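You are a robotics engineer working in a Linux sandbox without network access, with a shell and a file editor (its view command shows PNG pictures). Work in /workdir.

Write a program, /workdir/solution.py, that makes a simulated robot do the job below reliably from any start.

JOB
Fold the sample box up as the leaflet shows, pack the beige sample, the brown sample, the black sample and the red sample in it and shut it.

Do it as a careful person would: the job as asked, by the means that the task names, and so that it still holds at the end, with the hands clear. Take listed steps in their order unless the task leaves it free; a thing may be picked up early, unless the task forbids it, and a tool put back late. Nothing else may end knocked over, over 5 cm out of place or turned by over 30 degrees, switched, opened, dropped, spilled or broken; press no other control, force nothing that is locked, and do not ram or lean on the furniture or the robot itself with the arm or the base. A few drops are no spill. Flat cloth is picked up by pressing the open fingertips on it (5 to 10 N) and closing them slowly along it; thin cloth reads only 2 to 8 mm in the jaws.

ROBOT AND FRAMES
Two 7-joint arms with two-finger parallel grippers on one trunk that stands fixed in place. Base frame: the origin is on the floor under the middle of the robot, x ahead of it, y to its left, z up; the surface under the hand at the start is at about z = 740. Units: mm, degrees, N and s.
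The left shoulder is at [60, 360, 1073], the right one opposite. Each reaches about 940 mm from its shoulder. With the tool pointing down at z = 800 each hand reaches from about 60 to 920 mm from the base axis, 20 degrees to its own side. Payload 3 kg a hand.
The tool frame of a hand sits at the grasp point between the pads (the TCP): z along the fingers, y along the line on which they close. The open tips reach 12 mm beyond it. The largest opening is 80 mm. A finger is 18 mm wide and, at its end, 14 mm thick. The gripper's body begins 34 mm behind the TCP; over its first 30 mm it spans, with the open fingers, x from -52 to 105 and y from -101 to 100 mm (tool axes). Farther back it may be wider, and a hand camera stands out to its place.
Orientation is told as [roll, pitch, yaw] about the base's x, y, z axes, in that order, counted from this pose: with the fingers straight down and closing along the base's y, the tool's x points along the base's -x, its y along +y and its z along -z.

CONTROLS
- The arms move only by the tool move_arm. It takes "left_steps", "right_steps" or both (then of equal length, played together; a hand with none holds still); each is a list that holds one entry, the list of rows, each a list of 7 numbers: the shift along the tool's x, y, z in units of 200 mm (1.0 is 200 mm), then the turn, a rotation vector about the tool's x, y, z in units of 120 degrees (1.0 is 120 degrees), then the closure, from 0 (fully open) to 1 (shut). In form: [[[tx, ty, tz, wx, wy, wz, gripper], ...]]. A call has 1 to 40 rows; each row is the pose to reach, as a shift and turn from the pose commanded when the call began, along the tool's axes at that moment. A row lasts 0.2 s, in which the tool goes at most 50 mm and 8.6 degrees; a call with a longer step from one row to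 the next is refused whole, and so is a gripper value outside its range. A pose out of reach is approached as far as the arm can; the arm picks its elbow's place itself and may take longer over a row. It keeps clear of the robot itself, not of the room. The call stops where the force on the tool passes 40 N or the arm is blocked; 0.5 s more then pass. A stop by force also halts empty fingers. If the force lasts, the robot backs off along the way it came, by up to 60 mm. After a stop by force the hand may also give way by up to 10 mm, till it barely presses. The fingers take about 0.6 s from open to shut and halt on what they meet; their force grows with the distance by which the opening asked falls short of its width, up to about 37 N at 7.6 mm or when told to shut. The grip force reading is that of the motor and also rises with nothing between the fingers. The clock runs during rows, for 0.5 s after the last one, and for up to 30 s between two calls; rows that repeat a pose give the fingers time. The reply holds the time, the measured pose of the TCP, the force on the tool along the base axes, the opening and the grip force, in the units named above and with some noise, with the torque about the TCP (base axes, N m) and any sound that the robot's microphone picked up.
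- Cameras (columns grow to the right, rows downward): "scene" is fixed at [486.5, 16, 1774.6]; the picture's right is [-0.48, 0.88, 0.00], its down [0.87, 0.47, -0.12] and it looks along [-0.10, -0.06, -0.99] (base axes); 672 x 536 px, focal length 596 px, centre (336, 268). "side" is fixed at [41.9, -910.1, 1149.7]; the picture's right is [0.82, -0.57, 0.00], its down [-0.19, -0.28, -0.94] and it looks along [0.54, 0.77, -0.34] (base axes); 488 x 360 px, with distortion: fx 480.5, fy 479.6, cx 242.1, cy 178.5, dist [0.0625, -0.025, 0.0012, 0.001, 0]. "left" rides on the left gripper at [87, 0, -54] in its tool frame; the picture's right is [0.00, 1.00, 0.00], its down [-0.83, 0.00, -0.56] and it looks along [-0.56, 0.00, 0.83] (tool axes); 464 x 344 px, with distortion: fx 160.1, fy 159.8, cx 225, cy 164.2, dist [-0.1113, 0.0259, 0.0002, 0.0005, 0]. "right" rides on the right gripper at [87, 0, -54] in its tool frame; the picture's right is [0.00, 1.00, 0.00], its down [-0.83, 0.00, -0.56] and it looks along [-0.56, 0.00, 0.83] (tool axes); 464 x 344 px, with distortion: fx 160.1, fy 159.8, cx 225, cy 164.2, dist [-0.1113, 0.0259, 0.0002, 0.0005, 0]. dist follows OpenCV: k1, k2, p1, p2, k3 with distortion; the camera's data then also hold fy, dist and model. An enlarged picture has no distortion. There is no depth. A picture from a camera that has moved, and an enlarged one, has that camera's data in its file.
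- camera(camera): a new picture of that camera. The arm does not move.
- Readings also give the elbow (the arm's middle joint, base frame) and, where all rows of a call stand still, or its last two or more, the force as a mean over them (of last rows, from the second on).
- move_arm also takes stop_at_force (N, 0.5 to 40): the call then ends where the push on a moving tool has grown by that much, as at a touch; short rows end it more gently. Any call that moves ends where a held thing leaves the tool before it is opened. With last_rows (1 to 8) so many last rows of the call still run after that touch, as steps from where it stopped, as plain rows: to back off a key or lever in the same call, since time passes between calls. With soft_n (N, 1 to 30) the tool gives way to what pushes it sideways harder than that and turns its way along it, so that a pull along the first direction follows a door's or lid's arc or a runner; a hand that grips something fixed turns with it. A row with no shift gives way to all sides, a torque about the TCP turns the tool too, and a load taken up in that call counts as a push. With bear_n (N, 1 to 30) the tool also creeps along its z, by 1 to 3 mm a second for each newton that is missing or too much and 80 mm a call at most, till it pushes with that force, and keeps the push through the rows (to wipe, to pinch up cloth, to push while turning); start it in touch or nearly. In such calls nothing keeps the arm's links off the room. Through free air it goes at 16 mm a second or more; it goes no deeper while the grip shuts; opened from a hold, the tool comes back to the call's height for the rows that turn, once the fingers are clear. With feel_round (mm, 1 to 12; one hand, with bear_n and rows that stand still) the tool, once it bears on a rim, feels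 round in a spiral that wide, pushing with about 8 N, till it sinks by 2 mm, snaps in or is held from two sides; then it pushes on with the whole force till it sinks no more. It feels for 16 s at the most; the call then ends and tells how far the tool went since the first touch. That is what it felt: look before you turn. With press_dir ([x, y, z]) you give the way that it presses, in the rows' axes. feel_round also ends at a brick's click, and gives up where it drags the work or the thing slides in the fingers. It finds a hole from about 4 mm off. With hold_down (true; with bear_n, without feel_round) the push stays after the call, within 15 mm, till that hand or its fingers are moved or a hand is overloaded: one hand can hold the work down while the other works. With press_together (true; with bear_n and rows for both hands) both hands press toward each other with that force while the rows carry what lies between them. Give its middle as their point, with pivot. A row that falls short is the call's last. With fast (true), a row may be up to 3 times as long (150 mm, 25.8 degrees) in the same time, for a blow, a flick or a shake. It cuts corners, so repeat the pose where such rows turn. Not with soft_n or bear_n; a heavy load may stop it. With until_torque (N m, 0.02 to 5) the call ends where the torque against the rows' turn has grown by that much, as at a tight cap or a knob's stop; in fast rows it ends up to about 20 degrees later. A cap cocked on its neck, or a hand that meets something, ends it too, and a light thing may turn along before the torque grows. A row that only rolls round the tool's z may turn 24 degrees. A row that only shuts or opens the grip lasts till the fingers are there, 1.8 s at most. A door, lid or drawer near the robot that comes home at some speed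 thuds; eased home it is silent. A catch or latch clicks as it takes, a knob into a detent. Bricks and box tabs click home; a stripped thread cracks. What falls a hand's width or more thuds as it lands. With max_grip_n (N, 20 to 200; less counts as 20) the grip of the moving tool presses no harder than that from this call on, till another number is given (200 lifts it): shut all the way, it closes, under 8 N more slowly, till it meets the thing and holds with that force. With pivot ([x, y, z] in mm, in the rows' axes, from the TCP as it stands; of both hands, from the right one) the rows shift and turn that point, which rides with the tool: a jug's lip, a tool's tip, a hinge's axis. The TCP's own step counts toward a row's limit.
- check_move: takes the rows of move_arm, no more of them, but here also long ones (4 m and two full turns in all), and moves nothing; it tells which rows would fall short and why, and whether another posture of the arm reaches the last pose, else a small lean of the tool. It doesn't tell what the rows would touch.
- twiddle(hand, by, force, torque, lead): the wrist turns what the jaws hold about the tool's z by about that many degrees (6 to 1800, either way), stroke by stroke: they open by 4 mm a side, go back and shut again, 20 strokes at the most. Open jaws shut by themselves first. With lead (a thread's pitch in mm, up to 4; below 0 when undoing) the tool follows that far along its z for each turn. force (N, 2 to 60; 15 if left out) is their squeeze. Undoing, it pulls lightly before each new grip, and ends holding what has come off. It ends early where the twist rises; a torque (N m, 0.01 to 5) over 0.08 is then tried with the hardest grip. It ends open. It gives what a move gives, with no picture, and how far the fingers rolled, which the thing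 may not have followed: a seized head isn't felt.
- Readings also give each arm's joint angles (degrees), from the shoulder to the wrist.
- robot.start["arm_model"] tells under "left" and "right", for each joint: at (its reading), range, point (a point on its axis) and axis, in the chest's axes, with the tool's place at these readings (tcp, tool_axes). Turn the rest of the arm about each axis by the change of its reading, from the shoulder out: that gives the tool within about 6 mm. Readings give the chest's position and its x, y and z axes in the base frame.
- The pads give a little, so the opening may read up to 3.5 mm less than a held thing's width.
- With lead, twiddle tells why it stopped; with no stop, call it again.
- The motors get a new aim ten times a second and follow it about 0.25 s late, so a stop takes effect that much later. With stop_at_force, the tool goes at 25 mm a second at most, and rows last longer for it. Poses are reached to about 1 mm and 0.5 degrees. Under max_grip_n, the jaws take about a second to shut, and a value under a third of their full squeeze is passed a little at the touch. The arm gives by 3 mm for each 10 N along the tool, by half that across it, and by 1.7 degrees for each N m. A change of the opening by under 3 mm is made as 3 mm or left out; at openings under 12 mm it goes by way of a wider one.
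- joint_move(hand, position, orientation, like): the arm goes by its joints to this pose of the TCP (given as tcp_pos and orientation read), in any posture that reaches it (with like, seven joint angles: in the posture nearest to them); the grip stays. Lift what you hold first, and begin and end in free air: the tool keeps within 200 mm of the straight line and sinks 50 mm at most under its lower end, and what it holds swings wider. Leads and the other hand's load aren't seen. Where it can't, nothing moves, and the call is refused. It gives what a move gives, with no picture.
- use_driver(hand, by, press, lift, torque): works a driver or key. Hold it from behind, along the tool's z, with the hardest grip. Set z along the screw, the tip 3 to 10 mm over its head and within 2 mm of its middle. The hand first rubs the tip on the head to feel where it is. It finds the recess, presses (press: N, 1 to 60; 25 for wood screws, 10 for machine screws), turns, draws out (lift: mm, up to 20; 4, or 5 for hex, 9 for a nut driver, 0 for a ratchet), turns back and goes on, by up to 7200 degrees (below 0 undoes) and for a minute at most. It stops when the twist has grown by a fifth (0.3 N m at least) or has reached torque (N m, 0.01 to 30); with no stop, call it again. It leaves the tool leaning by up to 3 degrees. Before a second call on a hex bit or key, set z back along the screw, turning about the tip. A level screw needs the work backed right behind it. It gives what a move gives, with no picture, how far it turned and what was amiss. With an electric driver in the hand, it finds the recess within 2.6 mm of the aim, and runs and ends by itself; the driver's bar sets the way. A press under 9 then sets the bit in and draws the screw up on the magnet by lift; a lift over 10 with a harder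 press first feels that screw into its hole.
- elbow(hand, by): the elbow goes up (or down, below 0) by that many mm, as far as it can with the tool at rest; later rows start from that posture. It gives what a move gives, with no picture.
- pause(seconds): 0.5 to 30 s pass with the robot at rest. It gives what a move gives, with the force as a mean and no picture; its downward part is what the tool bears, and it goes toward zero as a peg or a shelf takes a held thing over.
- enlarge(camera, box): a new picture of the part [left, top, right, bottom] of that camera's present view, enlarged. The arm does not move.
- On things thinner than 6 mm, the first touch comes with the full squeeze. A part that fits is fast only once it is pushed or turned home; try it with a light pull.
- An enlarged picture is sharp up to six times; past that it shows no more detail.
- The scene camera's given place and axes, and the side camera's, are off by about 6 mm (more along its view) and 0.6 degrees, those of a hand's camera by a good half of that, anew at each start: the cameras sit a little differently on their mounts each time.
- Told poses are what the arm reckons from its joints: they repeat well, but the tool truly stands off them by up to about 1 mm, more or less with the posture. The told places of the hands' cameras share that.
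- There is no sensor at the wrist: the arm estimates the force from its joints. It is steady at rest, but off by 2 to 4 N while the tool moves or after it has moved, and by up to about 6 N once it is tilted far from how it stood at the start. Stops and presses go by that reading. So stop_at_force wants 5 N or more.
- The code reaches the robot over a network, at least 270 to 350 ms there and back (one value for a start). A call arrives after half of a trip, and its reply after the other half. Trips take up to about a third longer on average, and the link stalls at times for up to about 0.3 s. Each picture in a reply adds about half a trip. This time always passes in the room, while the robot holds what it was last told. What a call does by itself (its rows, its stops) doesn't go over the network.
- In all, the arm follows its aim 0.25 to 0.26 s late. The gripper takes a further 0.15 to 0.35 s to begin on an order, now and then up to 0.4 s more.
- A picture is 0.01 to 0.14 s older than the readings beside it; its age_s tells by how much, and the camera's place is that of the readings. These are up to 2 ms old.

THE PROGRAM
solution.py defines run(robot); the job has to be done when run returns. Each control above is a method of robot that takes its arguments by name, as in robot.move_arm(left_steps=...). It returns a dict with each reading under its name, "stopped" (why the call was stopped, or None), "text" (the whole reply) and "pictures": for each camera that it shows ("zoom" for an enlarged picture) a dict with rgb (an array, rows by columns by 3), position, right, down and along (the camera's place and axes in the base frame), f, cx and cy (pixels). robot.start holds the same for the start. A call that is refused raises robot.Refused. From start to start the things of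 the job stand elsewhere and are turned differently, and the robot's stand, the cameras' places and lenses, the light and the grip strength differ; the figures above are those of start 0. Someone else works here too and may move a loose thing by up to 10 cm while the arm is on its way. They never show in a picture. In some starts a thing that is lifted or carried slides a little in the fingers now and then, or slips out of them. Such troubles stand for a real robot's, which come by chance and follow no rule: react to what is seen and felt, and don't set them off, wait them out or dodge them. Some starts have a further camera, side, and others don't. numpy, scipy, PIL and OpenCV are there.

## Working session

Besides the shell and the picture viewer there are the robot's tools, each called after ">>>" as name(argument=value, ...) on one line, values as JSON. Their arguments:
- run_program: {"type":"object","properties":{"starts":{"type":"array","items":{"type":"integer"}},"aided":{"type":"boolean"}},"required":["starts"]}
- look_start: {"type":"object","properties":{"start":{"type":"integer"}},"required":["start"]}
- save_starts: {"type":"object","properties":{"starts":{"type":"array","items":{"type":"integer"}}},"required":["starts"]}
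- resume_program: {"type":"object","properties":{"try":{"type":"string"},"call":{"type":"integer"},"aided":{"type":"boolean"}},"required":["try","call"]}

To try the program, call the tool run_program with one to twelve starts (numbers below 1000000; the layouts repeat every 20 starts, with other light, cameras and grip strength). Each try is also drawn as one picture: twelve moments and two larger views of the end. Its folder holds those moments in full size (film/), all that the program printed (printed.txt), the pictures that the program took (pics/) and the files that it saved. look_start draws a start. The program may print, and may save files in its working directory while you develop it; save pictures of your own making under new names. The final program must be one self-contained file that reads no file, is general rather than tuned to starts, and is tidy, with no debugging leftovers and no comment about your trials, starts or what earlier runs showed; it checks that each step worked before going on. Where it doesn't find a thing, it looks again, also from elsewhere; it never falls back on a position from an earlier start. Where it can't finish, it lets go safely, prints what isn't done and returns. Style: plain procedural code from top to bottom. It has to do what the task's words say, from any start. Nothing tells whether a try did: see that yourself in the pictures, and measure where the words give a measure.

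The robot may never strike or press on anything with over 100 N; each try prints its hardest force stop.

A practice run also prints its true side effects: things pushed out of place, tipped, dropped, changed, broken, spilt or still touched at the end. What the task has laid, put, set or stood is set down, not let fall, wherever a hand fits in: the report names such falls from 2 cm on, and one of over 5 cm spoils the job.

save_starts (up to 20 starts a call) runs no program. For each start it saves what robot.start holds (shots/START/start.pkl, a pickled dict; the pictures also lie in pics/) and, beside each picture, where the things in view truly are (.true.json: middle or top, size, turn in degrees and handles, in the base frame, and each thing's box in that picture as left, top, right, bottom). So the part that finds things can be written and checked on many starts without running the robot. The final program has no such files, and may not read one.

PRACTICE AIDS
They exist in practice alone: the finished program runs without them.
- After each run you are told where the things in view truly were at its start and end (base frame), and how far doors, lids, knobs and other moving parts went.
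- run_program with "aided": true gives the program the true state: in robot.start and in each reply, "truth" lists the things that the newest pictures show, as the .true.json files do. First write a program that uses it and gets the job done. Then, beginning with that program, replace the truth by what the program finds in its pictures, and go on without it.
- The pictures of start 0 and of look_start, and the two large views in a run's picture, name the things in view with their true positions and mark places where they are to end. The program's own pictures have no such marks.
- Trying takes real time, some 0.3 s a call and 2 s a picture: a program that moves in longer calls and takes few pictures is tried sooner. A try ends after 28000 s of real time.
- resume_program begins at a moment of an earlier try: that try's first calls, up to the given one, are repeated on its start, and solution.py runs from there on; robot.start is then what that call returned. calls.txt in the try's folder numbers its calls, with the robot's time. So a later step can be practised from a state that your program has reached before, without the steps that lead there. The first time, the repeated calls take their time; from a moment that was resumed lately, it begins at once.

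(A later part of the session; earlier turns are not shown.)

```bash
cd /workdir; cat dev/p0_head.py dev/p1_motion.py
```

```text
"""Fold the sample box, pack the four samples in it and shut it.

Places on the box are given in its own frame: the origin lies on the table under the middle of its
floor, Y points to the front wall (the robot's left) and X away from the robot.  Lengths are in mm,
angles in degrees.  A hand's pose is (TCP position, tool axes, opening) in the base frame.
"""
from types import SimpleNamespace

import cv2
import numpy as np
from scipy.optimize import least_squares, linear_sum_assignment
from scipy.spatial.transform import Rotation

HANDS = ("left", "right")
COLOURS = ("beige", "brown", "black", "red")
TABLE = 740.0
UP = np.array([0.0, 0.0, 1.0])
FINGERS_DOWN = np.diag([-1.0, 1.0, -1.0])
SHOULDER = {"left": np.array([60.0, 360.0]), "right": np.array([60.0, -360.0])}
SAMPLE = (66.0, 45.0, 18.0)
CARD = 2.6
TRAY = (-86.6, -80.0), (86.6, 78.0)
HOLD_FORCE = 28.0
GRIP_HEIGHT = 4.0
HAND_OUTLINE = [(-106, 0, 0), (55, 0, 0), (-32, -103, 0), (32, -103, 0), (-32, 103, 0), (32, 103, 0)]
WORK_X, WORK_Y = 520.0, -20.0
BASE = (0.0, 0.0, 0.0)

# The panels of the blank, parents first: parent, a point on the hinge, the way the panel points
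# from its hinge, and its outline.  A name ending in + or - is the far or the near one of a pair.
# The floor and the back wall both count their bend from the table, so that either can lie on it.
PANELS = {}
for name, parent, hinge, way, half in (
        ("floor", None, (0, -81.6), (0, 1), [(86.6, -81.6), (86.6, 81.6)]),
        ("front wall", "floor", (0, 81.6), (0, 1), [(88.2, 81.6), (88.2, 128.5)]),
        ("wall top", "front wall", (0, 128.5), (0, 1), [(84, 128.5), (84, 135.3)]),
        ("inner wall", "wall top", (0, 135.3), (0, 1), [(83.5, 135.3), (80.3, 180.4)]),
        ("back wall", None, (0, -81.6), (0, -1), [(86.2, -128.6), (86.2, -81.6)]),
        ("lid", "back wall", (0, -128.6), (0, -1), [(81.8, -281.7), (81.8, -128.6)]),
        ("flap", "lid", (0, -281.7), (0, -1), [(65.3, -319.8), (77, -281.7)])):
    PANELS[name] = (parent, hinge, way, half + [(-x, y) for x, y in half[::-1]])
for sign, end in ((1, "+"), (-1, "-")):
    for name, parent, hinge, way, outline in (
            ("side", "floor", (86.6, 0), (1, 0), [(86.6, -78.2), (133.4, -78.2), (133.4, 78.2), (86.6, 78.2)]),
            ("back ear", "side" + end, (0, -78.2), (0, -1),
             [(89.7, -132), (121, -132), (131.3, -112.5), (131.3, -78.2), (89.7, -78.2)]),
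            ("front ear", "side" + end, (0, 78.2), (0, 1),
             [(89.7, 78.2), (131.3, 78.2), (131.3, 118), (121, 137.8), (89.7, 137.8)]),
            ("tab", "inner wall", (0, 180.4), (0, 1), [(30, 180.4), (64, 180.4), (62, 183.6), (32, 183.6)]),
            ("wing", "lid", (81.8, 0), (1, 0),
             [(81.8, -275), (120.3, -258.5), (120.3, -176.5), (112.5, -160.5), (103, -146.5), (93, -137.5),
              (81.8, -134)])):
        PANELS[name + end] = (parent, (sign * hinge[0], hinge[1]), (sign * way[0], way[1]),
                              [(sign * x, y) for x, y in outline][::sign])
LID_PANELS = {"back wall", "lid", "flap", "wing+", "wing-"}
SLANT = 36.0    # the bend that the back wall's crease keeps by itself

# What the program knows at the moment; run() fills it in.
S = SimpleNamespace()


class Hitch(Exception):
    """A step went wrong; it may be tried again."""


class Lost(Hitch):
    """The box is not where it was looked for."""


class GiveUp(Exception):
    """A step failed and could not be put right."""


def sin(degrees):
    return np.sin(np.radians(degrees))


def cos(degrees):
    return np.cos(np.radians(degrees))


def turn(axis, degrees):
    return Rotation.from_rotvec(np.radians(degrees) * np.asarray(axis, float)).as_matrix()


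def wrap(degrees, lowest=-180.0, span=360.0):
    return (degrees - lowest) % span + lowest


def place(points, frame):
    """Points of a frame (x, y, yaw) that lies on the table, in the base frame."""
    return np.asarray(points, float) @ turn(UP, frame[2]).T + [frame[0], frame[1], TABLE]


def within(points, frame):
    """Points of the base frame, in a frame (x, y, yaw) that lies on the table."""
    return (np.asarray(points, float) - [frame[0], frame[1], TABLE]) @ turn(UP, frame[2])


def grid(xs, ys, z=0.0):
    x, y = np.meshgrid(xs, ys, indexing="ij")
    return np.stack([x, y, np.full(x.shape, float(z))], -1)


# ---------------------------------------------------------------- moving the hands

def lean(yaw, to_front=0.0, to_far=0.0):
    """A hand that points down, turned by yaw (at 0 it closes along Y, its camera toward -X), with its
    wrist leaning toward +Y and toward +X."""
    return turn([1, 0, 0], -to_front) @ turn([0, 1, 0], to_far) @ turn(UP, yaw)


def at(tip, attitude, opening=0.0, frame=None):
    """The pose that has the middle of the fingertips at a point of the box's frame, or of another."""
    frame = S.box if frame is None else frame
    axes = turn(UP, frame[2]) @ attitude @ FINGERS_DOWN
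    return place(tip, frame) - 12 * axes[:, 2], axes, opening


def measured(hand, reading=None):
    reading = reading or S.reading
    axes = Rotation.from_euler("xyz", reading[hand + "_orientation"], degrees=True).as_matrix() @ FINGERS_DOWN
    return np.array(reading[hand + "_tcp_pos"], float), axes, reading[hand + "_gripper_width"]


def tip_of(hand):
    position, axes, _ = measured(hand)
    return within(position + 12 * axes[:, 2], S.box)


def width(hand):
    return S.reading[hand + "_gripper_width"]


def force(hand):
    return np.array(S.reading[hand + "_ft_force"], float)


def aim_where_it_is(hand):
    S.aim[hand] = (*measured(hand)[:2], S.aim[hand][2])


def shifted(hand, by=(0, 0, 0), opening=None):
    position, axes, now = S.aim[hand]
    return position + by, axes, now if opening is None else opening


def raised(hand, height, opening=None):
    """The hand's pose, lifted till its tips are at least that high."""
    return shifted(hand, UP * max(0.0, TABLE + height + 12 - S.aim[hand][0][2]), opening)


def turn_between(a, b):
    return Rotation.from_matrix(a[1].T @ b[1]).as_rotvec(degrees=True)


def play(ways, step=45.0, rest=0, may_stop=False, **options):
    """Takes each named hand through its poses, in rows of at most step mm, and keeps it at the last one
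    for rest rows.  Returns why the robot stopped, if it did; a stop that wasn't asked for is a hitch."""
    ways = {hand: [S.aim[hand], *(way if isinstance(way, list) else [way])] for hand, way in ways.items()}
    rows = {hand: [] for hand in ways}
    for leg in range(1, max(map(len, ways.values()))):
        ends = {hand: (way[min(leg, len(way)) - 1], way[min(leg, len(way) - 1)]) for hand, way in ways.items()}
        count = int(np.ceil(max(max(np.linalg.norm(b[0] - a[0]) / step, np.linalg.norm(turn_between(a, b)) / 8, 1)
                                for a, b in ends.values())))
        for hand, (a, b) in ends.items():
            rows[hand] += [(a[0] + (b[0] - a[0]) * share, a[1] @ turn(turn_between(a, b), share),
                            a[2] + (b[2] - a[2]) * share) for share in np.arange(1, count + 1) / count]
    for hand in ways:
        rows[hand] += rows[hand][-1:] * rest
        S.holds.pop(hand, None)
    for first in range(0, len(rows[hand]), 40):
        steps = {hand + "_steps": [[[*map(float, (row[0] - S.aim[hand][0]) @ S.aim[hand][1] / 200),
                                     *map(float, turn_between(S.aim[hand], row) / 120),
                                     float(np.clip(1 - row[2] / 80, 0, 1))] for row in rows[hand][first:first + 40]]]
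                 for hand in ways}
        S.reading = S.robot.move_arm(**steps, **options)
        stopped = S.reading["stopped"]
        S.clicks += S.reading["text"].count("click")
        for hand in ways:
            S.aim[hand] = rows[hand][first:first + 40][-1]
            if "out of reach" in S.reading["text"] and np.linalg.norm(measured(hand)[0] - S.aim[hand][0]) > 12:
                stopped = stopped or f"the {hand} hand does not reach"
            if stopped or "bear_n" in options:
                aim_where_it_is(hand)
        if stopped:
            break
    if stopped and "passed its limit" in stopped:
        for hand in HANDS:
            aim_where_it_is(hand)
        for hand, spot in list(S.holds.items()):
            press_down(hand, spot)
    if stopped and not may_stop:
        raise Hitch(stopped)
    return stopped


def move(hand, way, step=45.0, **options):
    return play({hand: way}, step, **options)


def move_both(left, right, step=45.0, **options):
    return play({"left": left, "right": right}, step, **options)


def feel(hand, way, step, newtons):
    """A move that ends at a touch; tells whether it did."""
    return bool(move(hand, way, step, may_stop=True, stop_at_force=newtons))


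def push_through(hand, poses, step, rest):
    """Reaches one pose after the other, going on where snapping card has stopped the robot."""
    for pose in poses:
        if all(move(hand, pose, step, rest=rest, may_stop=True) for _ in range(3)):
            raise Hitch("the hand is blocked")


def settle(hand, way, step=45.0):
    """A move that ends at rest in free air, where the reading can correct the aim."""
    move(hand, way, step, rest=2)
    aim_where_it_is(hand)


def wait(seconds):
    S.reading = S.robot.pause(seconds=seconds)


def set_opening(hand, opening):
    move(hand, shifted(hand, opening=opening))


def swing(hand, pose, flare=100, droop=35):
    """Goes to a pose in free air by the joints, into a posture with the upper arm flared outward and
    drooping by about these angles, or straight there if the robot finds no such way."""
    position, axes, opening = pose
    mirror = -1 if hand == "left" else 1
    out = position[:2] - SHOULDER[hand]
    bearing = mirror * np.degrees(np.arctan2(out[1], out[0]))
    yaw = wrap(mirror * np.degrees(np.arctan2(-axes[1, 0], -axes[0, 0])), -110)
    for flare in (flare, flare - 40, flare - 80):
        posture = [bearing - 0.7 * flare, droop, flare, 120, -0.7 * flare, droop, bearing - yaw + 0.6 * flare]
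        try:
            S.reading = S.robot.joint_move(
                hand=hand, position=[float(v) for v in position], like=[float(v) for v in posture],
                orientation=Rotation.from_matrix(axes @ FINGERS_DOWN).as_euler("xyz", degrees=True).tolist())
            break
        except S.robot.Refused:
            continue
    else:
        move(hand, pose, rest=2)
    aim_where_it_is(hand)
    if S.reading["stopped"]:
        raise Hitch(S.reading["stopped"])
    if abs(opening - S.aim[hand][2]) > 1:
        set_opening(hand, opening)


def press_down(hand, spot, ease=(0, 0, 0)):
    """Bears on the card and keeps that push while the other hand works."""
    down = (-UP @ S.aim[hand][1]).tolist()
    move(hand, shifted(hand, ease), rest=3, bear_n=HOLD_FORCE, hold_down=True, press_dir=down)
    S.holds[hand] = spot


def withdraw(hand):
    """Takes a hand off the work and to its waiting place on its own side."""
    if 2 < width(hand) < 25 and S.aim[hand][2] < 1:
        set_opening(hand, 34)
    height = 230 if S.bends["floor"] or S.bends["back wall"] else 130
    if tip_of(hand)[2] < height - 30:
        move(hand, shifted(hand, -40 * S.aim[hand][1][:, 2]), rest=1, may_stop=True)
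        aim_where_it_is(hand)
    position, axes, opening = raised(hand, height)
    waiting = np.array([np.clip(S.box[0], 470, 560), 320 if hand == "left" else -420, position[2]])
    if np.linalg.norm(waiting - S.aim[hand][0]) > 15:
        move(hand, [(position, axes, opening), (waiting, axes, opening)], may_stop=True)
        aim_where_it_is(hand)


def withdraw_both():
    """The hand that holds the card goes last; that is the left one, unless the right one presses on it."""
    for hand in HANDS if "right" in S.holds else HANDS[::-1]:
        withdraw(hand)


def attempt(what, step, *arguments):
    """Runs a step till it works, clearing the hands after each hitch."""
    for _ in range(5):
        try:
            return step(*arguments)
        except Hitch as hitch:
            print(f"{what}: {hitch}")
            withdraw_both()
            if isinstance(hitch, Lost):
                locate_from_above()
                withdraw("left")
    raise GiveUp(f"could not {what}")
```

```bash
cd /workdir; cat dev/p2_vision.py dev/p2b_things.py
```

```text
# ---------------------------------------------------------------- pictures

FOCAL, CENTRE, VIEW_SIZE = 160.0, np.array([250.0, 180.0]), (500, 290)
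CARD_WARMTH = 0.36      # log(red / blue) of the card, over that of the table
CARD_BLOOM = 0.45       # pixels by which the bright card looks larger than it is


def project(view, points, error=None):
    """Pixels of base-frame points; error is the camera's shift and turn off its told place."""
    error = S.camera_error[view.hand] if error is None else error
    seen = ((points - view.position) @ view.axes.T - error[:3]) @ turn(error[3:], 1.0)
    return CENTRE + FOCAL * seen[..., :2] / np.maximum(seen[..., 2:], 5.0)


def on_table(eye, points):
    """Where the lines of sight through these points meet the plane of the table."""
    return eye + (points - eye) * (eye[2] - TABLE) / np.maximum(eye[2] - points[..., 2:], 20)


def pick(image, pixels):
    pixels = pixels.astype(np.float32)
    return cv2.remap(image, pixels[..., 0], pixels[..., 1], cv2.INTER_LINEAR)


def paint(mask, pixels, value=1):
    cv2.fillConvexPoly(mask, cv2.convexHull(np.round(pixels * 8).astype(np.int32)), value, shift=3)


def hand_parts(pose, holding):
    """The corners of boxes that enclose a hand: both fingers and what they hold first, then the body, camera
    and wrist."""
    position, axes, opening = pose
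    inner = opening / 2 - 3
    boxes = [((-13, 13), (s * inner, s * (inner + 26)), (-34, 15)) for s in (1, -1)]
    if holding:
        boxes.append(((-28, 28), (-inner, inner), (-8, 22)))
    boxes += [((-35, 35), (-105, 105), (-160, -32)), ((-55, 108), (-20, 20), (-115, -32)),
              ((-70, 70), (-70, 70), (-330, -160))]
    return [np.array(np.meshgrid(*box)).reshape(3, -1).T @ axes.T + position for box in boxes]


def make_view(hand, picture, reading, holding=False):
    """A hand's picture without distortion, as log colours, with the hands masked out."""
    lens = np.array([[picture["f"], 0, picture["cx"]], [0, picture.get("fy", picture["f"]), picture["cy"]], [0, 0, 1]])
    ideal = np.array([[FOCAL, 0, CENTRE[0]], [0, FOCAL, CENTRE[1]], [0, 0, 1]])
    pixels = cv2.initUndistortRectifyMap(lens, np.array(picture.get("dist", [0.0] * 5), float), None, ideal,
                                         VIEW_SIZE, cv2.CV_32FC2)[0]
    rgb = np.asarray(picture["rgb"], np.float32)
    view = SimpleNamespace(hand=hand, position=np.array(picture["position"], float),
                           axes=np.array([picture[k] for k in ("right", "down", "along")], float),
                           colour=np.log(pick(rgb, pixels) + 8))
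    view.warmth = view.colour[..., 0] - view.colour[..., 2]
    valid = (pick(np.ones(rgb.shape[:2], np.float32), pixels) > 0.99).astype(np.uint8)
    for other in HANDS:
        for part in hand_parts(measured(other, reading), holding and other == hand)[:-3 if other == hand else None]:
            paint(valid, project(view, part), 0)
    view.valid = cv2.erode(valid, np.ones((5, 5), np.uint8), borderValue=0).astype(np.float32)
    return view


def look(hand):
    reply = S.robot.camera(camera=hand)
    return make_view(hand, reply["pictures"][hand], S.reading, width(hand) > S.aim[hand][2] + 30)


def chroma(colour):
    return colour[..., :1] - colour[..., 1:]


def table_tint(views):
    """The commonest chroma in the middle of the table, as one camera shows it."""
    patch = grid(np.arange(540, 700, 4), np.arange(-480, 400, 4), TABLE)
    found = []
    for view in views:
        pixels = project(view, patch)
        found.append(chroma(pick(view.colour, pixels))[pick(view.valid, pixels) > 0.99])
    found = np.vstack(found)
    found = found[found[:, 1] < np.percentile(found[:, 1], 20) + CARD_WARMTH / 3]
    return np.median(found, 0)


def cardness(view):
    """+1 where the picture shows card, -1 where it shows something cooler, 0 where it shows nothing."""
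    return np.clip((view.warmth - S.tint[view.hand][1]) / CARD_WARMTH * 4 - 1.8, -1, 1) * view.valid


# ---------------------------------------------------------------- finding the box

def rim_points(outline):
    """Points along an outline and their outward normals."""
    points, normals = [], []
    for a, b in zip(outline, outline[1:] + outline[:1]):
        a, b = np.array([*a, 0.0]), np.array([*b, 0.0])
        length = np.linalg.norm(b - a)
        for share in np.linspace(0, 1, int(length / 5) + 3)[1:-1]:
            points.append(a + share * (b - a))
            normals.append(np.cross(b - a, UP) / length)
    return np.array(points), np.array(normals)


RIMS = {name: rim_points(panel[3]) for name, panel in PANELS.items()}
CORNERS = {name: np.array([(x, y, z) for x, y in panel[3] for z in (-CARD / 2, CARD / 2)])
           for name, panel in PANELS.items()}


def panel_frames(frame, bends):
    """For each panel, the turn and shift that take it from the flat blank to its place."""
    frames = {None: (turn(UP, frame[2]), np.array([frame[0], frame[1], TABLE + CARD / 2]))}
    for name, (parent, hinge, way, _) in PANELS.items():
        axes, origin = frames[parent]
        if bends.get(name):
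            bent = turn([way[1], -way[0], 0], bends[name])
            hinge = np.array([*hinge, 0.0])
            axes, origin = axes @ bent, origin + axes @ (hinge - bent @ hinge)
        frames[name] = axes, origin
    return frames


def silhouette(view, frame, bends, names=PANELS):
    mask = np.zeros(VIEW_SIZE[::-1], np.uint8)
    frames = panel_frames(frame, bends)
    for name in names:
        paint(mask, project(view, CORNERS[name] @ frames[name][0].T + frames[name][1]))
    return mask.astype(np.float32)


def match_outline(view, frame, bends, reach, springy=()):
    """Pairs points on the box's expected outline with the edges of card seen within reach of them.
    The springy panels, whose angles are only roughly known, take no part, and beyond the table's edge
    the outline need not show."""
    frames = panel_frames(frame, bends)
    mask = silhouette(view, frame, bends)
    valid = view.valid * (1 - cv2.dilate(silhouette(view, frame, bends, springy), np.ones((7, 7))))
    steps = np.arange(-reach - 1.5, reach + 1.6, 0.25)
    matches, expected = [], 0
    for name, (points, normals) in RIMS.items():
        axes, origin = frames[name]
        sight = (view.position - origin) @ axes - points
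        points = points - np.outer(np.sign(sight[:, 2]) * np.sign((sight * normals).sum(1)), UP) * CARD / 2
        pixels = project(view, points @ axes.T + origin)
        along = project(view, (points + np.cross(UP, normals)) @ axes.T + origin) - pixels
        out = along[:, ::-1] * [1, -1] / (np.linalg.norm(along, axis=1, keepdims=True) + 1e-9)
        ends = pixels[:, None] + out[:, None] * np.array([[-3], [3]])
        sides = pick(mask, ends)
        out *= np.sign(sides[:, :1] - sides[:, 1:])
        usable = (np.abs(sides[:, 0] - sides[:, 1]) > 0.9) & (pick(valid, ends).min(1) > 0.99)
        usable &= pick(mask, pixels[:, None] + 1.5 * out[:, None])[:, 0] < 0.7
        if not usable.any():
            continue
        points, pixels, out = points[usable], pixels[usable], out[usable]
        line = pixels[:, None] + out[:, None] * steps[:, None]
        profile = cv2.blur(np.minimum(pick(view.warmth, line), S.tint[view.hand][1] + CARD_WARMTH), (5, 1))
        drop = (profile[:, :-8] - profile[:, 8:]) * (pick(view.valid, line)[:, 4:-4] > 0.99)
        drop *= drop == cv2.dilate(drop, np.ones((1, 7)))
        offsets = steps[4:-4][(drop * (1 - 0.3 * np.abs(steps[4:-4]) / reach)).argmax(1)]
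        found = (drop.max(1) > CARD_WARMTH / 5) & (np.abs(offsets) <= reach)
        backdrop = on_table(view.position, points @ axes.T + origin)
        expected += (found | (room(S.to_edge, backdrop) > 0)).sum()
        matches.append((name, points[found], (pixels + out * (offsets[:, None] - CARD_BLOOM))[found], out[found]))
    return matches, expected


def fit_box(views, frame, cameras=(), slant=None, reaches=(9, 5, 3, 2.5)):
    """Fits the box's place to the outlines in the views, and with it the errors of the named cameras, or the slant
    of the floor or the back wall, which is given as the panel and a first guess."""
    start = np.r_[frame, slant[1] if slant else 0.0, np.zeros(6 * len(cameras))]
    doubt = np.r_[5, 5, 1.5, 5, [2, 2, 4, 0.2, 0.2, 0.2] * len(cameras)]

    def bends(values):
        return {**S.bends, "floor": 0.0, "back wall": 0.0, slant[0]: wrap(values[3])} if slant else S.bends

    def misses(values):
        frames, errors = panel_frames(values[:3], bends(values)), dict(zip(cameras, values[4:].reshape(-1, 6)))
        result = [(values - start) / doubt * 0.6]
        for view, (matches, _) in zip(views, matched):
            if matches:
                points = np.vstack([p @ frames[name][0].T + frames[name][1] for name, p, _, _ in matches])
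                seen, out = (np.vstack([match[k] for match in matches]) for k in (2, 3))
                result.append(((project(view, points, errors.get(view.hand)) - seen) * out).sum(1))
        return np.concatenate(result)

    values = start
    for reach in reaches:
        matched = [match_outline(view, values[:3], bends(values), reach, S.springy) for view in views]
        values = least_squares(misses, values, loss="cauchy", f_scale=reach / 4, x_scale=doubt, max_nfev=12).x
        S.camera_error.update(zip(cameras, values[4:].reshape(-1, 6)))
    hits = int((np.abs(misses(values)[len(values):]) < 1.8).sum())
    expected = sum(count for _, count in matched)
    return SimpleNamespace(frame=values[:3], bends=bends(values), hits=hits, expected=expected,
                           share=hits / max(1, expected))


def search_box(view, frame, span, yaws):
    """The place within span of the given one where the box's outline fits the card in the view best."""
    step, shifts = 4.0, int(span / 4)
    near = grid(*[np.arange(-110, 111) * step] * 2) + [frame[0], frame[1], TABLE]
    wide = grid(*[np.arange(-110 - shifts, 111 + shifts) * step] * 2) + [frame[0], frame[1], TABLE]
    seen = pick(cardness(view), project(view, wide))
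    best = -np.inf, frame
    for yaw in yaws:
        frames = panel_frames((frame[0], frame[1], yaw), S.bends)
        shape = np.zeros(near.shape[:2], np.uint8)
        for name in PANELS:
            cast = on_table(view.position, CORNERS[name] @ frames[name][0].T + frames[name][1])
            paint(shape, (cast - near[0, 0])[:, 1::-1] / step)
        shape = shape.astype(np.float32)
        score = cv2.matchTemplate(seen, shape - cv2.GaussianBlur(shape, (0, 0), 4), cv2.TM_CCORR)
        i, j = np.unravel_index(score.argmax(), score.shape)
        if score[i, j] > best[0]:
            best = score[i, j], np.array([frame[0] + (i - shifts) * step, frame[1] + (j - shifts) * step, yaw])
    return best[1]


def locate(hand):
    """Looks where the box is now, and returns the view.  While it is held down, its steady panels may be
    out of sight."""
    view = look(hand)
    fit = fit_box([view], S.box)
    if S.holds and fit.expected < 30:
        return view
    if fit.share < 0.8:
        other = fit_box([view], search_box(view, S.box, 130, S.box[2] + np.arange(-39, 40, 3)))
        if other.hits > 1.2 * fit.hits and other.share > fit.share:
            fit = other
    if fit.hits < 20 or fit.share < 0.5:
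        raise Lost("the box was not seen clearly")
    S.box = fit.frame
    return view


def locate_from_above():
    """Searches a wider stretch of the table for the box, from high up."""
    move("left", raised("left", 300))
    swing("left", at([np.clip(S.box[0], 450, 600), S.box[1] + 60, 300], lean(-90), S.aim["left"][2], BASE))
    view = look("left")
    fit = fit_box([view], search_box(view, S.box, 200, S.box[2] + np.arange(-45, 46, 3)))
    if fit.hits > 30 and fit.share > 0.5:
        S.box = fit.frame


def card_seen(view, points):
    """Whether card is seen at those of these points that lie over the table and that the box should not hide."""
    pixels = project(view, points)
    telling = pick(view.valid - cv2.dilate(silhouette(view, S.box, S.bends), np.ones((7, 7))), pixels) > 0.99
    telling &= room(S.to_edge, on_table(view.position, points)) > 0
    return telling.sum() > 28 and pick(cardness(view), pixels)[telling].mean() > -0.2


def still_out(view, name, *parents):
    """Whether card is seen where a panel would be if it and these parents were not folded."""
    axes, origin = panel_frames(S.box, {**S.bends, **dict.fromkeys((name, *parents), 0)})[name]
    low, high = CORNERS[name].min(0), CORNERS[name].max(0)
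    shares = np.linspace(0.15, 0.85, 12)
    return card_seen(view, (low + grid(shares, shares, 0.5) * (high - low)) @ axes.T + origin)


# ---------------------------------------------------------------- finding the samples and the free table

# Each sample's top against the table: its log brightness, the root of its redness, and the spread of that.
LOOKS = {"beige": (0.33, 0.34, 0.07), "brown": (-0.33, 0.42, 0.08),
         "black": (-0.42, 0.13, 0.1), "red": (-0.45, 0.85, 0.17)}
WAYS = [(axis, way) for axis in (0, 1) for way in (1, -1)]


def band(image, axis, first, last):
    """Each pixel's mean over the pixels from first to last steps further along an axis."""
    steps = np.arange(-np.ceil(max(abs(first), abs(last))), np.ceil(max(abs(first), abs(last))) + 1)
    kernel = np.clip(np.minimum(steps - min(first, last), max(first, last) - steps) + 1, 0, 1)
    kernel = (kernel / kernel.sum()).astype(np.float32)
    return cv2.filter2D(image, -1, kernel[:, None] if axis == 0 else kernel[None], borderType=cv2.BORDER_CONSTANT)


def outer_edges(view, ticks, frame):
    """For each way out of a block that stands square to the frame: where its outline may run, and where
    the view can tell.  A side that faces the camera ends at its foot, any other at its top."""
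    eye, step, slopes, valid = within(view.position, frame), ticks[1] - ticks[0], [], []
    for height in (0.5, SAMPLE[2] - 0.5):
        pixels = project(view, place(grid(ticks, ticks, height), frame))
        colour = pick(view.colour, pixels)
        slopes.append([np.sqrt(cv2.Sobel(colour, -1, axis, 1 - axis) ** 2 @ np.ones(3, np.float32)) / 8
                       for axis in (0, 1)])
        valid.append(pick(view.valid, pixels))
    edges = {}
    for axis, way in WAYS:
        facing = np.expand_dims(way * (eye[axis] - ticks) > 0, 1 - axis)
        slope, seen = np.where(facing, slopes[0][axis], slopes[1][axis]), np.where(facing, *valid)
        beyond = band(slope, axis, 3 * way, 6 * way)
        crest = slope / (cv2.dilate(slope, np.ones((5, 1) if axis == 0 else (1, 5))) + 1e-4)
        sharp = np.clip((slope - beyond - 0.01) / (beyond + 0.025), 0, 1) * crest ** 2 * seen
        if step < 2:
            sharp = 0.77 * cv2.dilate(sharp, np.ones((3, 1) if axis == 0 else (1, 3)))
        edges[axis, way] = 1.5 * band(sharp, axis, -1.6 / step, 1.6 / step), seen
    return edges


def find_samples(views, middle, span, step):
    """Blocks of a sample's size within span of middle, the most likely first."""
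    ticks = np.arange(-int(span / step), int(span / step) + 1) * step
    found = []
    for yaw in np.arange(0, 90, 2.5 * step):
        frame = (*middle, yaw)
        edges = [outer_edges(view, ticks, frame) for view in views]
        edges = {key: sum(e[key][0] for e in edges) / np.maximum(sum(e[key][1] for e in edges), 1) for key in WAYS}
        for size, quarter in ((SAMPLE[:2], 0), (SAMPLE[1::-1], 90)):
            score = 1
            for axis, way in WAYS:
                run, out = 0.42 * size[1 - axis] / step, way * (size[axis] / 2 - 0.7) / step
                score = score * band(band(edges[axis, way], 1 - axis, -run, run), axis, out, out)
            for i, j in np.argwhere((score == cv2.dilate(score, np.ones((15, 15)))) & (score > 0.02)):
                found.append((score[i, j], np.array([*place([ticks[i], ticks[j], 0], frame)[:2], yaw + quarter])))
    samples = []
    for score, frame in sorted(found, key=lambda item: -item[0]):
        if all(np.linalg.norm(frame[:2] - other.frame[:2]) > 40 for other in samples):
            samples.append(SimpleNamespace(frame=frame, score=score, colour=top_colour(views, frame)))
    return samples


def top_colour(views, frame):
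    """Brightness, redness and warmth of a sample's top, against the table's."""
    top = place(grid(np.linspace(-27, 27, 10), np.linspace(-17, 17, 7), SAMPLE[2]), frame)
    around = place(grid(np.linspace(-80, 80, 12), np.linspace(-70, 70, 12)), frame)
    found = []
    for view in views:
        colours = [pick(view.colour, project(view, points))[pick(view.valid, project(view, points)) > 0.99]
                   for points in (top, around)]
        if len(colours[0]) > top[..., 0].size / 2:
            found.append([np.percentile(colours[0][:, 1], 30) - np.median(colours[1][:, 1]),
                          *(np.median(chroma(colours[0]), 0) - S.tint[view.hand])])
    return np.mean(found, 0) if found else np.zeros(3)


CELL = 4.0
MAP = grid(np.arange(150, 1050, CELL), np.arange(-750, 600, CELL), TABLE)


def disc(radius):
    return cv2.getStructuringElement(cv2.MORPH_ELLIPSE, (2 * int(radius / CELL) + 1,) * 2)


def map_table(views):
    """Finds the table top as the smooth stretch of its tint round the blank, and the leaflet as the
    large gap in that stretch."""
    blank = np.zeros(MAP.shape[:2], np.uint8)
    for name, (axes, origin) in list(panel_frames(S.box, {}).items())[1:]:
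        paint(blank, (CORNERS[name] @ axes.T + origin - MAP[0, 0])[:, 1::-1] / CELL)
    blank, bare = cv2.dilate(blank, disc(24)), np.zeros_like(blank)
    for view in views:
        colour = cv2.GaussianBlur(view.colour, (0, 0), 1)
        slope = np.hypot(cv2.Sobel(colour, -1, 1, 0), cv2.Sobel(colour, -1, 0, 1)).max(2) / 8
        plain = (slope < 0.04) & (np.abs(cv2.blur(chroma(colour), (3, 3)) - S.tint[view.hand]) < [0.055, 0.08]).all(2)
        plain = (pick(plain * view.valid, project(view, MAP)) > 0.5).astype(np.uint8)
        count, labels, stats, _ = cv2.connectedComponentsWithStats(cv2.morphologyEx(plain, cv2.MORPH_OPEN, disc(8)))
        for label in range(1, count):
            if stats[label, cv2.CC_STAT_AREA] * CELL ** 2 > 150 ** 2 and blank[labels == label].any():
                bare[labels == label] = 1
    if not bare.any():
        raise GiveUp("the table top was not found")
    top = np.zeros_like(bare)
    paint(top, np.argwhere(cv2.morphologyEx(bare, cv2.MORPH_OPEN, disc(24)))[:, ::-1])
    hidden = cv2.morphologyEx(top & ~(bare | blank) & 1, cv2.MORPH_OPEN, disc(16))
    _, labels, stats, _ = cv2.connectedComponentsWithStats(hidden)
    behind = MAP[..., 0] > S.box[0] + 100
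    sizes = np.bincount(labels[behind & (labels > 0)], minlength=1)
    leaflet = (labels == sizes.argmax()) & (labels > 0)
    S.to_edge = cv2.distanceTransform(top, cv2.DIST_L2, 5) * CELL
    S.to_leaflet = cv2.distanceTransform((~leaflet).astype(np.uint8), cv2.DIST_L2, 5) * CELL


def room(distances, points):
    """Looks points of the base frame up in one of the table's distance maps."""
    cells = np.round((np.asarray(points)[..., :2] - MAP[0, 0, :2]) / CELL).astype(int)
    cells = np.clip(cells, 0, np.array(distances.shape) - 1)
    return distances[cells[..., 0], cells[..., 1]]


def see_samples(views, middle, span, step):
    """Notes where the samples that aren't packed yet lie, as far as the views show; returns their colours."""
    found = [sample for sample in find_samples(views, middle, span, step)
             if sample.score > 0.15 and room(S.to_edge, sample.frame) > 0 and room(S.to_leaflet, sample.frame) > 0]
    wanted = [colour for colour in COLOURS if colour not in S.packed]
    costs = np.full((len(wanted), len(found) + len(wanted)), 12.0)
    for i, colour in enumerate(wanted):
        brightness, redness, spread = LOOKS[colour]
        for j, sample in enumerate(found):
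            moved = np.linalg.norm(sample.frame[:2] - S.samples[colour][:2]) if colour in S.samples else 0
            costs[i, j] = (((sample.colour[0] - brightness) / 0.35) ** 2 + min(moved / 30, 2) + 0.8 / sample.score
                           + ((np.sqrt(max(sample.colour[1], 0)) - redness) / spread) ** 2 - 2)
            costs[i, j] += sum(99 if other in S.packed else 4 for other, frame in S.samples.items()
                               if other != colour and np.linalg.norm(sample.frame[:2] - frame[:2]) < 20)
    seen = {wanted[i]: found[j].frame for i, j in zip(*linear_sum_assignment(costs)) if j < len(found)}
    S.samples.update(seen)
    return set(seen)
```

```bash
cd /workdir; sed -n 1,420p dev/p3_job.py
```

```text
# ---------------------------------------------------------------- getting ready

def survey():
    """Finds the blank and the table from high up, with both hands' cameras."""
    views = []
    for x, tilt in ((620, 0), (470, 20)):
        move_both(at([x, 200, 335], lean(0, 0, tilt), 80, BASE), at([x, -200, 335], lean(0, 0, tilt), 80, BASE), rest=2)
        views += [look(hand) for hand in HANDS]
    S.tint = {hand: table_tint([view for view in views if view.hand == hand]) for hand in HANDS}
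    fits = [fit_box([view], search_box(view, (520, -150, 0), 300, np.arange(-60, 61, 3))) for view in views]
    fit = max(fits, key=lambda fit: fit.hits)
    if fit.hits < 60:
        raise Hitch("the blank was not seen")
    S.box = fit.frame
    map_table(views)
    return views


def calibrate_cameras():
    """Looks at the blank from two heights, with the hands turned two ways, which shows how the cameras sit."""
    def station(hand, height):
        return at([x, y + (120 if hand == "left" else -200), height], lean(yaws[hand]), 80, BASE)

    x, y = np.clip(S.box[0], 450, 640), np.clip(S.box[1], -270, -60)
    views = []
    for yaws in ({"right": 90, "left": -90}, {"right": 180, "left": 0}):
        for hand in yaws:
            swing(hand, station(hand, 200))
        for height in (70, 200):
            play({hand: station(hand, height) for hand in HANDS}, rest=2)
            views += [look(hand) for hand in HANDS]
    start = fit_box(views[-1:], search_box(views[-1], S.box, 130, S.box[2] + np.arange(-39, 40, 3)))
    fit = fit_box(views, start.frame, cameras=HANDS, reaches=(12, 7, 4, 2, 2))
    if fit.share < 0.7:
        S.camera_error = {hand: np.zeros(6) for hand in HANDS}
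        raise Hitch("the views of the blank do not agree")
    S.box = fit.frame


def look_for_samples(wanted, views=()):
    """Looks from one place after another till the wanted samples are seen."""
    missing = set(wanted) - (see_samples(views, (570, 110), 400, 2) if views else set())
    for x, y, yaw in ((580, 200, 0), (480, 160, -180), (580, 260, -90), (680, 120, 0), (560, -40, 0), (440, 0, -180)):
        if not missing:
            return
        move("left", raised("left", 290))
        swing("left", at([x, y, 290], lean(yaw), 80, BASE))
        missing -= see_samples([look("left")], (x, y), 330, 2)
    if missing:
        raise GiveUp(f"could not find the {' and '.join(sorted(missing))} sample")


def work_place():
    """The box's place for folding: square, between the arms, on the table and clear of the leaflet."""
    hands_reach = [(232, -90, 0), (232, -20, 0), (215, -270, 0), (215, -200, 0), (195, 130, 0), (140, 190, 0)]
    chosen = None
    for x in range(350, 670, 5):
        frame = np.array([x, np.interp(x, (360, 410), (0, WORK_Y)), 0.0])
        gap = room(S.to_leaflet, place(hands_reach, frame)).min()
        if chosen is not None and gap < np.interp(x, (380, 420), (4, 14)):
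            break
        chosen = frame
        if x >= WORK_X and room(S.to_edge, frame) > 170 or x >= 600 and room(S.to_edge, frame) > 115:
            break
    return chosen


def rectangle_gap(points, frame, low, high):
    """How far points of the base frame lie outside a rectangle that is given in another frame."""
    local = within(points, frame)[..., :2]
    beyond = np.maximum(np.subtract(low, local), local - high)
    return np.linalg.norm(np.maximum(beyond, 0), axis=-1) + np.minimum(beyond.max(-1), 0)


def out_of_the_way(points):
    """By how much samples at these points keep clear of the blank's way, the folding and the leaflet."""
    gaps = [rectangle_gap(points, S.box + share * (S.work - S.box), (-140, -325), (140, 190)) - 55
            for share in np.linspace(0, 1, 9)]
    gaps += [rectangle_gap(points, S.work, (-180, -360), (180, 240)) - 45, room(S.to_leaflet, points) - 120,
             740 - np.linalg.norm(points[..., :2] - SHOULDER["left"], axis=-1)]
    return np.min(gaps, axis=0)


def leaflet_gap(start, end):
    """How near the straight way between two points comes to the leaflet."""
    start, end = np.asarray(start)[..., :2], np.asarray(end)[..., :2]
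    return np.min([room(S.to_leaflet, start + share * (end - start)) for share in np.linspace(0, 1, 12)], axis=0)


def best_grip(colour, lengthwise_only):
    """The grip on a sample that leaves the hand most room: (frame, lean, opening, sample's width, room).
    For a sample far from the shoulder or close to it, the wrist leans toward a middling reach."""
    x, y, yaw = S.samples[colour]
    half = np.array(SAMPLE[:2]) / 2
    out = np.array([x, y]) - SHOULDER["left"]
    reach = np.linalg.norm(out)
    grips = []
    for quarter in (90, 270) if lengthwise_only else (0, 90, 180, 270):
        frame = np.array([x, y, wrap(yaw + quarter, -225)])
        span = SAMPLE[0] if quarter % 180 else SAMPLE[1]
        opening = min(80, span + 20)
        outward = out @ [cos(frame[2]), sin(frame[2])] / reach
        tilt = 0.0 if 300 < reach < 760 else -18.0 if (outward > 0) == (reach > 500) else 30.0
        wrist = reach + 207 * sin(tilt) * outward
        fingers = place([(u, s * (opening / 2 + v), 0) for u in (-10, 0, 10) for v in (0, 7, 15)
                         for s in (1, -1)], frame)
        body = place(np.add(HAND_OUTLINE, [tilt, 0, 0]), frame)
        gaps = [rectangle_gap(fingers, other, -half, half).min() for name, other in S.samples.items() if name != colour]
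        gaps += [room(S.to_leaflet, body).min() - 5, 785 - wrist, wrist - 280, 15]
        if S.bends["front wall"]:
            gaps.append(np.abs(rectangle_gap(fingers, S.box, *TRAY)).min() - 4)
        grips.append((min(gaps) - abs(frame[2] + 45) / 40, (frame, tilt, opening, span, min(gaps))))
    return max(grips, key=lambda grip: grip[0])[1]


def hover(frame, tilt, opening, height):
    """Brings the left hand over a sample.  From afar it swings there above whatever is in the way, and comes
    to a sample near the shoulder from further out."""
    pose = at([0, 0, height], lean(0, 0, tilt), opening, frame)
    if np.linalg.norm(pose[0] - S.aim["left"][0]) > 130 or np.linalg.norm(turn_between(pose, S.aim["left"])) > 40:
        travel = 120 if leaflet_gap(S.aim["left"][0], frame) > 170 else 290
        out = frame[:2] - SHOULDER["left"]
        further = frame + [*out * max(0, 400 / np.linalg.norm(out) - 1), 0]
        move("left", raised("left", travel))
        swing("left", at([0, 0, travel], lean(0, 0, tilt), opening, further))
    settle("left", pose)


def take(colour, lengthwise_only):
    """Picks a sample up with the left hand and returns the grip, or None if it can't be taken squarely by its ends
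    when that is asked."""
    for count in range(6):
        frame, tilt, opening, span, gap = best_grip(colour, lengthwise_only)
        if lengthwise_only and (gap < 2 or tilt):
            return None
        hover(frame, tilt, opening, 40 if count else 90)
        before = S.samples[colour]
        if colour not in see_samples([look("left")], frame[:2], 160, 1):
            look_for_samples([colour])
        if count and np.linalg.norm(S.samples[colour][:2] - before[:2]) < 4:
            break
    frame, tilt, opening, span, gap = best_grip(colour, lengthwise_only)
    hover(frame, tilt, opening, 30)
    low = GRIP_HEIGHT + 9 * abs(sin(tilt))
    if not lower(at([0, 0, low], lean(0, 0, tilt), opening, frame)):
        raise Hitch(f"the fingers came down on something at the {colour} sample")
    set_opening("left", 0)
    if abs(width("left") - span + 1) > 4:
        set_opening("left", 80)
        raise Hitch(f"the {colour} sample is not between the fingers")
    return frame, tilt, opening, span


def lower(pose):
    """Lowers the left hand till it touches something; tells whether it came within 3 mm of the pose."""
    for _ in range(4):
        before = measured("left")[0][2]
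        if not feel("left", pose, 5, 7) or measured("left")[0][2] - pose[0][2] < 3:
            return True
        if before - measured("left")[0][2] < 1:
            break
    return False


def check_hold(colour, span):
    """If the sample is lost, the fingers open and that is a hitch."""
    if abs(width("left") - span + 1) > 5:
        set_opening("left", 80)
        S.samples[colour][:2] = S.aim["left"][0][:2]
        raise Hitch("the sample slipped out of the fingers")


def carry(colour, way, span):
    """Carries the held sample along a way."""
    stopped = move("left", way, 25, rest=1, may_stop=True)
    check_hold(colour, span)
    if stopped:
        move("left", [raised("left", 75), (way[-1][0] + 45 * UP, *way[-1][1:]), way[-1]], 25, rest=1, may_stop=True)
        check_hold(colour, span)


def at_the_tray(frame):
    """Whether a sample there has to be lifted over the walls to get away."""
    return S.bends["front wall"] and rectangle_gap([*frame[:2], TABLE], S.box, *TRAY) < 45


def put_aside(colour, grip):
    """Sets the held sample down on the nearest free spot that is out of the way."""
    frame, tilt, opening, span = grip
    spots = grid(np.arange(300, 820, 10), np.arange(100, 480, 10), TABLE).reshape(-1, 3)
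    margins = [out_of_the_way(spots), room(S.to_edge, spots) - 55,
               np.linalg.norm(spots[:, :2] - SHOULDER["left"], axis=1) - 380,
               leaflet_gap(frame, spots) - min(120, room(S.to_leaflet, frame)) + 10]
    margins += [np.linalg.norm(spots[:, :2] - other[:2], axis=1) - 100 for name, other in S.samples.items()
                if name != colour]
    value = np.minimum(np.min(margins, axis=0), 10) - np.linalg.norm(spots[:, :2] - frame[:2], axis=1) / 50
    spot = np.array([*spots[value.argmax(), :2], frame[2]])
    low = GRIP_HEIGHT + 9 * abs(sin(tilt))
    height = low + (70 if at_the_tray(S.aim["left"][0]) else 25)
    carry(colour, [raised("left", height), at([0, 0, height], lean(0, 0, tilt), 0, spot)], span)
    lower(at([0, 0, low - 1], lean(0, 0, tilt), 0, spot))
    set_opening("left", opening)
    S.samples[colour] = np.array([*spot[:2], S.samples[colour][2]])
    move("left", raised("left", 60))


def park(colour):
    put_aside(colour, take(colour, False))


def clear_the_way():
    """Parks the samples that lie in the way, those first that the fingers have most room at."""
    for _ in range(8):
        in_the_way = [colour for colour, (x, y, _) in S.samples.items() if out_of_the_way(np.array([x, y, TABLE])) < -8]
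        if not in_the_way:
            return
        colour = max(in_the_way, key=lambda colour: min(best_grip(colour, False)[4], 8) + S.samples[colour][1] / 100)
        attempt(f"move the {colour} sample aside", park, colour)


def slide_blank():
    """Slides the blank to the work place under a fingertip of each hand."""
    def pads(frame, height):
        poses = {}
        for hand, y, outward in (("left", 40, 12), ("right", -220, -12)):
            far = np.linalg.norm(place([0, y, 0], start)[:2] - SHOULDER[hand]) > 690
            poses[hand] = at([0, y, height], turn(UP, -frame[2]) @ lean(0, outward, -15 if far else 15), 0, frame)
        return poses

    start = S.box
    withdraw_both()
    for hand in ("right", "left"):
        swing(hand, pads(start, 110)[hand])
    for _ in range(14):
        locate("right")
        off = S.work - S.box
        if abs(off[0]) < 6 and abs(off[1]) < 10 and abs(off[2]) < 2:
            return
        start = S.box
        play(pads(start, 14), rest=1)
        play(pads(start, 3.5), 4)
        count = int((np.linalg.norm(off[:2]) + 3.5 * abs(off[2])) / 12) + 2
        frames = [start + off * share for share in np.arange(1, count + 1) / count]
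        play({hand: [pads(frame, 3.5)[hand] for frame in frames] for hand in HANDS}, rest=1, may_stop=True, bear_n=12)
        S.box = min(frames, key=lambda frame: sum(np.linalg.norm(pose[0] - S.aim[hand][0])
                                                  for hand, pose in pads(frame, 3.5).items()))
        move_both(raised("left", 110), raised("right", 110), rest=1)
        for hand in HANDS:
            aim_where_it_is(hand)
    raise Hitch("the blank does not follow the fingers")


# ---------------------------------------------------------------- folding

# Where a hand holds the card down, the Y and height from which it looks beforehand, and from where the
# other hand, which works, looks at the card.
ON_FRONT = SimpleNamespace(hand="left", point=(0, 95), attitude=lean(0, 0, 10), opening=80, lookout=(95, 130),
                           worker="right", viewpoint=((0, -200, 150), lean(90)))
ON_BACK = SimpleNamespace(hand="right", point=(0, -100), attitude=lean(180, 0, -10), opening=80, lookout=(-100, 130),
                          worker="left", viewpoint=((0, 115, 130), lean(-90)))
ON_LID_END = SimpleNamespace(hand="right", point=(20, -270), attitude=lean(90, -19), opening=0, lookout=(-268, 80),
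                             worker="left", viewpoint=((0, -130, 200), lean(-90, 8)))
ON_LID = SimpleNamespace(hand="left", point=(0, -171), attitude=lean(-90, 13), opening=0, lookout=(-110, 200),
                         worker="right", viewpoint=((40, -280, 140), lean(90, -8)))


def hold_down(spot):
    """Has one hand press on the flat card, unless it does so already."""
    def fingers(height):
        return at([*spot.point, height], spot.attitude, spot.opening)

    hand = spot.hand
    if S.holds.get(hand) is spot:
        return
    withdraw_both()
    swing(hand, at([spot.point[0], *spot.lookout], spot.attitude, spot.opening), droop=60 if spot is ON_LID_END else 35)
    locate(hand)
    settle(hand, [fingers(spot.lookout[1] - 30), fingers(9.5)])
    before = force(hand)
    move(hand, fingers(4 - 0.3 * HOLD_FORCE), 3, may_stop=True)
    press_down(hand, spot)
    sideways = (force(hand) - before) * [1, 1, 0]
    if np.linalg.norm(sideways) > 3:
        press_down(hand, spot, 0.3 * sideways)


def inspect(spot, opening=0):
    """With the card held down at a spot, the other hand looks where the box is; returns the view."""
    hold_down(spot)
    pose = at(*spot.viewpoint, opening)
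    if np.linalg.norm(pose[0] - S.aim[spot.worker][0]) > 15:
        swing(spot.worker, pose)
    view = locate(spot.worker)
    if np.linalg.norm(tip_of(spot.hand)[:2] - spot.point) > 9:
        raise Hitch("the card has moved under the holding hand")
    return view


def touch_table(hand, pose_at):
    """The height at which the fingertips meet the table, felt for along pose_at(height); beyond the
    table's edge, the height at which they would."""
    expected = 0.4 + 10 * np.linalg.norm(pose_at(0)[1][:2, 2])
    settle(hand, [pose_at(height) for height in (70, 10, 4)])
    for _ in range(3):
        if not feel(hand, pose_at(-2.5), 0.7, 5):
            break
        touch = (measured(hand)[0] - pose_at(0)[0])[2]
        if touch < expected + 0.6:
            return touch
    return expected


def crease(spot, name, along, attitude, top, seconds, rest, attitude_over=None):
    """Folds a panel with the back of the closed fingers: lifts it by its edge, gets under it, bends it
    over to top and waits there, so that it springs back to about rest."""
    _, hinge, way, outline = PANELS[name]
    way = np.array([*way, 0.0])
    root = np.array([*hinge, 0.0]) + along * (1 - np.abs(way) - UP)
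    depth = max((np.array([*corner, 0.0]) - root) @ way for corner in outline)
    attitude_over = attitude if attitude_over is None else attitude_over

    def finger(out, height, attitude=attitude):
        back = attitude[:, 1] * np.sign(attitude[:, 1] @ way)
        return at(root + out * way + height * UP + 14 * back, attitude)

    def arc(radius, angles, attitude=attitude):
        return [finger(radius * cos(angle), radius * sin(angle) + table, attitude) for angle in angles]

    hand = spot.worker
    inspect(spot)
    swing(hand, finger(depth + 7, 100))
    unloaded = force(hand)
    table = touch_table(hand, lambda height: finger(depth + 7, height))
    ears = [child for child, panel in PANELS.items() if panel[0] == name]
    S.springy |= {name, *ears}
    S.bends.update({name: rest, **dict.fromkeys(ears, -25.0)})
    move(hand, [finger(depth + out, table + 0.3) for out in (7, 0, -3, -6)]
         + arc(depth - 7, (10, 20, 30, 40, 48)), 6, rest=1)
    move(hand, [finger(depth + 4, table + 0.65 * depth), finger(depth + 4, table + 2.3)], 10, rest=1)
    under = [finger(depth * cos(angle) - 4.2, table + max(1.7, depth * (sin(angle) - 0.25)))
             for angle in (15, 22, 31, 40, 50, 62, 75)]
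    if feel(hand, under[:4], 6, 14):
        raise Hitch("the finger did not get under the panel")
    move(hand, under[4:], 6)
    move(hand, arc(0.765 * depth, np.linspace(90, top, 6), attitude_over), 8, rest=1)
    wait(seconds)
    push = np.linalg.norm(force(hand) - unloaded)
    move(hand, arc(0.765 * depth, [110], attitude_over) + [finger(22, 0.8 * depth), finger(22, 100)], 15)
    if name.startswith("side") and push < 4 or still_out(inspect(spot), name):
        raise Hitch("the finger missed the panel")


def fold_side(end):
    crease(ON_FRONT, "side" + end, -55, lean(90, -5), 161, 8, 88)


def fold_ear(hand, name):
    """Swings an ear in between the sides with the pad of the outer finger.  Close to the shoulder, the hand
    comes down with its wrist leaning away from there."""
    spot = ON_FRONT if hand == "right" else ON_BACK
    across, along = (1 if name.endswith("+") else -1), (1 if hand == "left" else -1)

    def pad(inward, out, height, tilt=0, opening=46):
        attitude = lean(-90 * along, 5 * along, across * tilt)
        return at([across * (63.6 - inward), along * (78.2 + out), height], attitude, opening)

    inspect(spot, 80)
    if across < 0 and S.box[0] < 450:
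        settle(hand, [pad(-37, 44, height, tilt, 80) for height, tilt in ((100, -4), (55, -4), (13, 0))], 25)
    else:
        swing(hand, pad(-28, 44, 100, 6, 80))
        settle(hand, [pad(-37, 44, 55, 3, 80), pad(-37, 44, 13, 3, 80)], 25)
    move(hand, pad(-28, 44, 13, 6), rest=2)
    S.bends[name] = 84.0
    move(hand, [pad(36 * sin(angle) - 5, 36 * cos(angle) + 10, 13, 6) for angle in (-10, 5, 20, 35, 50)]
               + [pad(32, 24, 17, 3), pad(43, 10, 22)], 8)
    move(hand, [pad(10 + 36 * sin(angle), 10 + 36 * cos(angle), 22) for angle in np.linspace(105, 155, 4)], 10, rest=6)
    move(hand, [pad(44, 0, 22), pad(44, 8, 100)], 15)
    if still_out(inspect(spot, 46), name):
        raise Hitch("the ear still stands out")


def straighten_sides():
    """Nudges both sides upright, so that the ears lie low enough for the front wall to roll over them."""
    inspect(ON_BACK, 36)
    for across in (-1, 1):
        move("left", [at([across * 94, 52, height], lean(-90, 8), 36) for height in (90, 33)])
        move("left", at([across * 70, 52, 33], lean(-90, 8), 36), 6, rest=2)
        move("left", [at([across * 84, 52, height], lean(-90, 8), 36) for height in (33, 90)], 15)


def finger_edge(y, height, tilt, opening, x, to_far, back=0):
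    """The left hand across the front wall, with the tip of its rear finger at y and height: the pad's
    corner, or with back=14 the back's."""
    reach = back + opening / 2
    return at([x, y + reach * cos(tilt), height - reach * sin(tilt)], lean(0, tilt, to_far), opening)


def front_lies_flat():
    return still_out(look("left"), "inner wall", "wall top", "front wall")


def raise_front_wall():
    """Lifts the front strip by its edge, hooks the front finger behind it and stands the wall up."""
    hinge, depth = 81.6, 102.2

    def finger(out, height):
        return finger_edge(hinge + out, height, 0, 0, 45, 6, back=14)

    def hook(out, height, x=45, to_far=0):
        return at([x, hinge + out - 40 * cos(20), height + table + 40 * sin(20)], lean(0, 20, to_far), 80)

    table = touch_table("left", lambda height: finger(depth + 7, height))
    move("left", [finger(depth + out, table + 0.3) for out in (7, 0, -3, -6)]
         + [finger((depth - 7 - angle / 4) * cos(angle), (depth - 7 - angle / 4) * sin(angle) + table)
            for angle in (6, 12, 20, 28, 36)], 8, rest=5)
    move("left", [finger(depth + 10, 60), hook(depth + 8, 60), hook(depth + 8, 6)], 20, rest=1)
    move("left", [hook(96, 7), hook(82, 18), hook(66, 42), hook(42, 62, 52, 5), hook(14, 68, 58, 10),
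```

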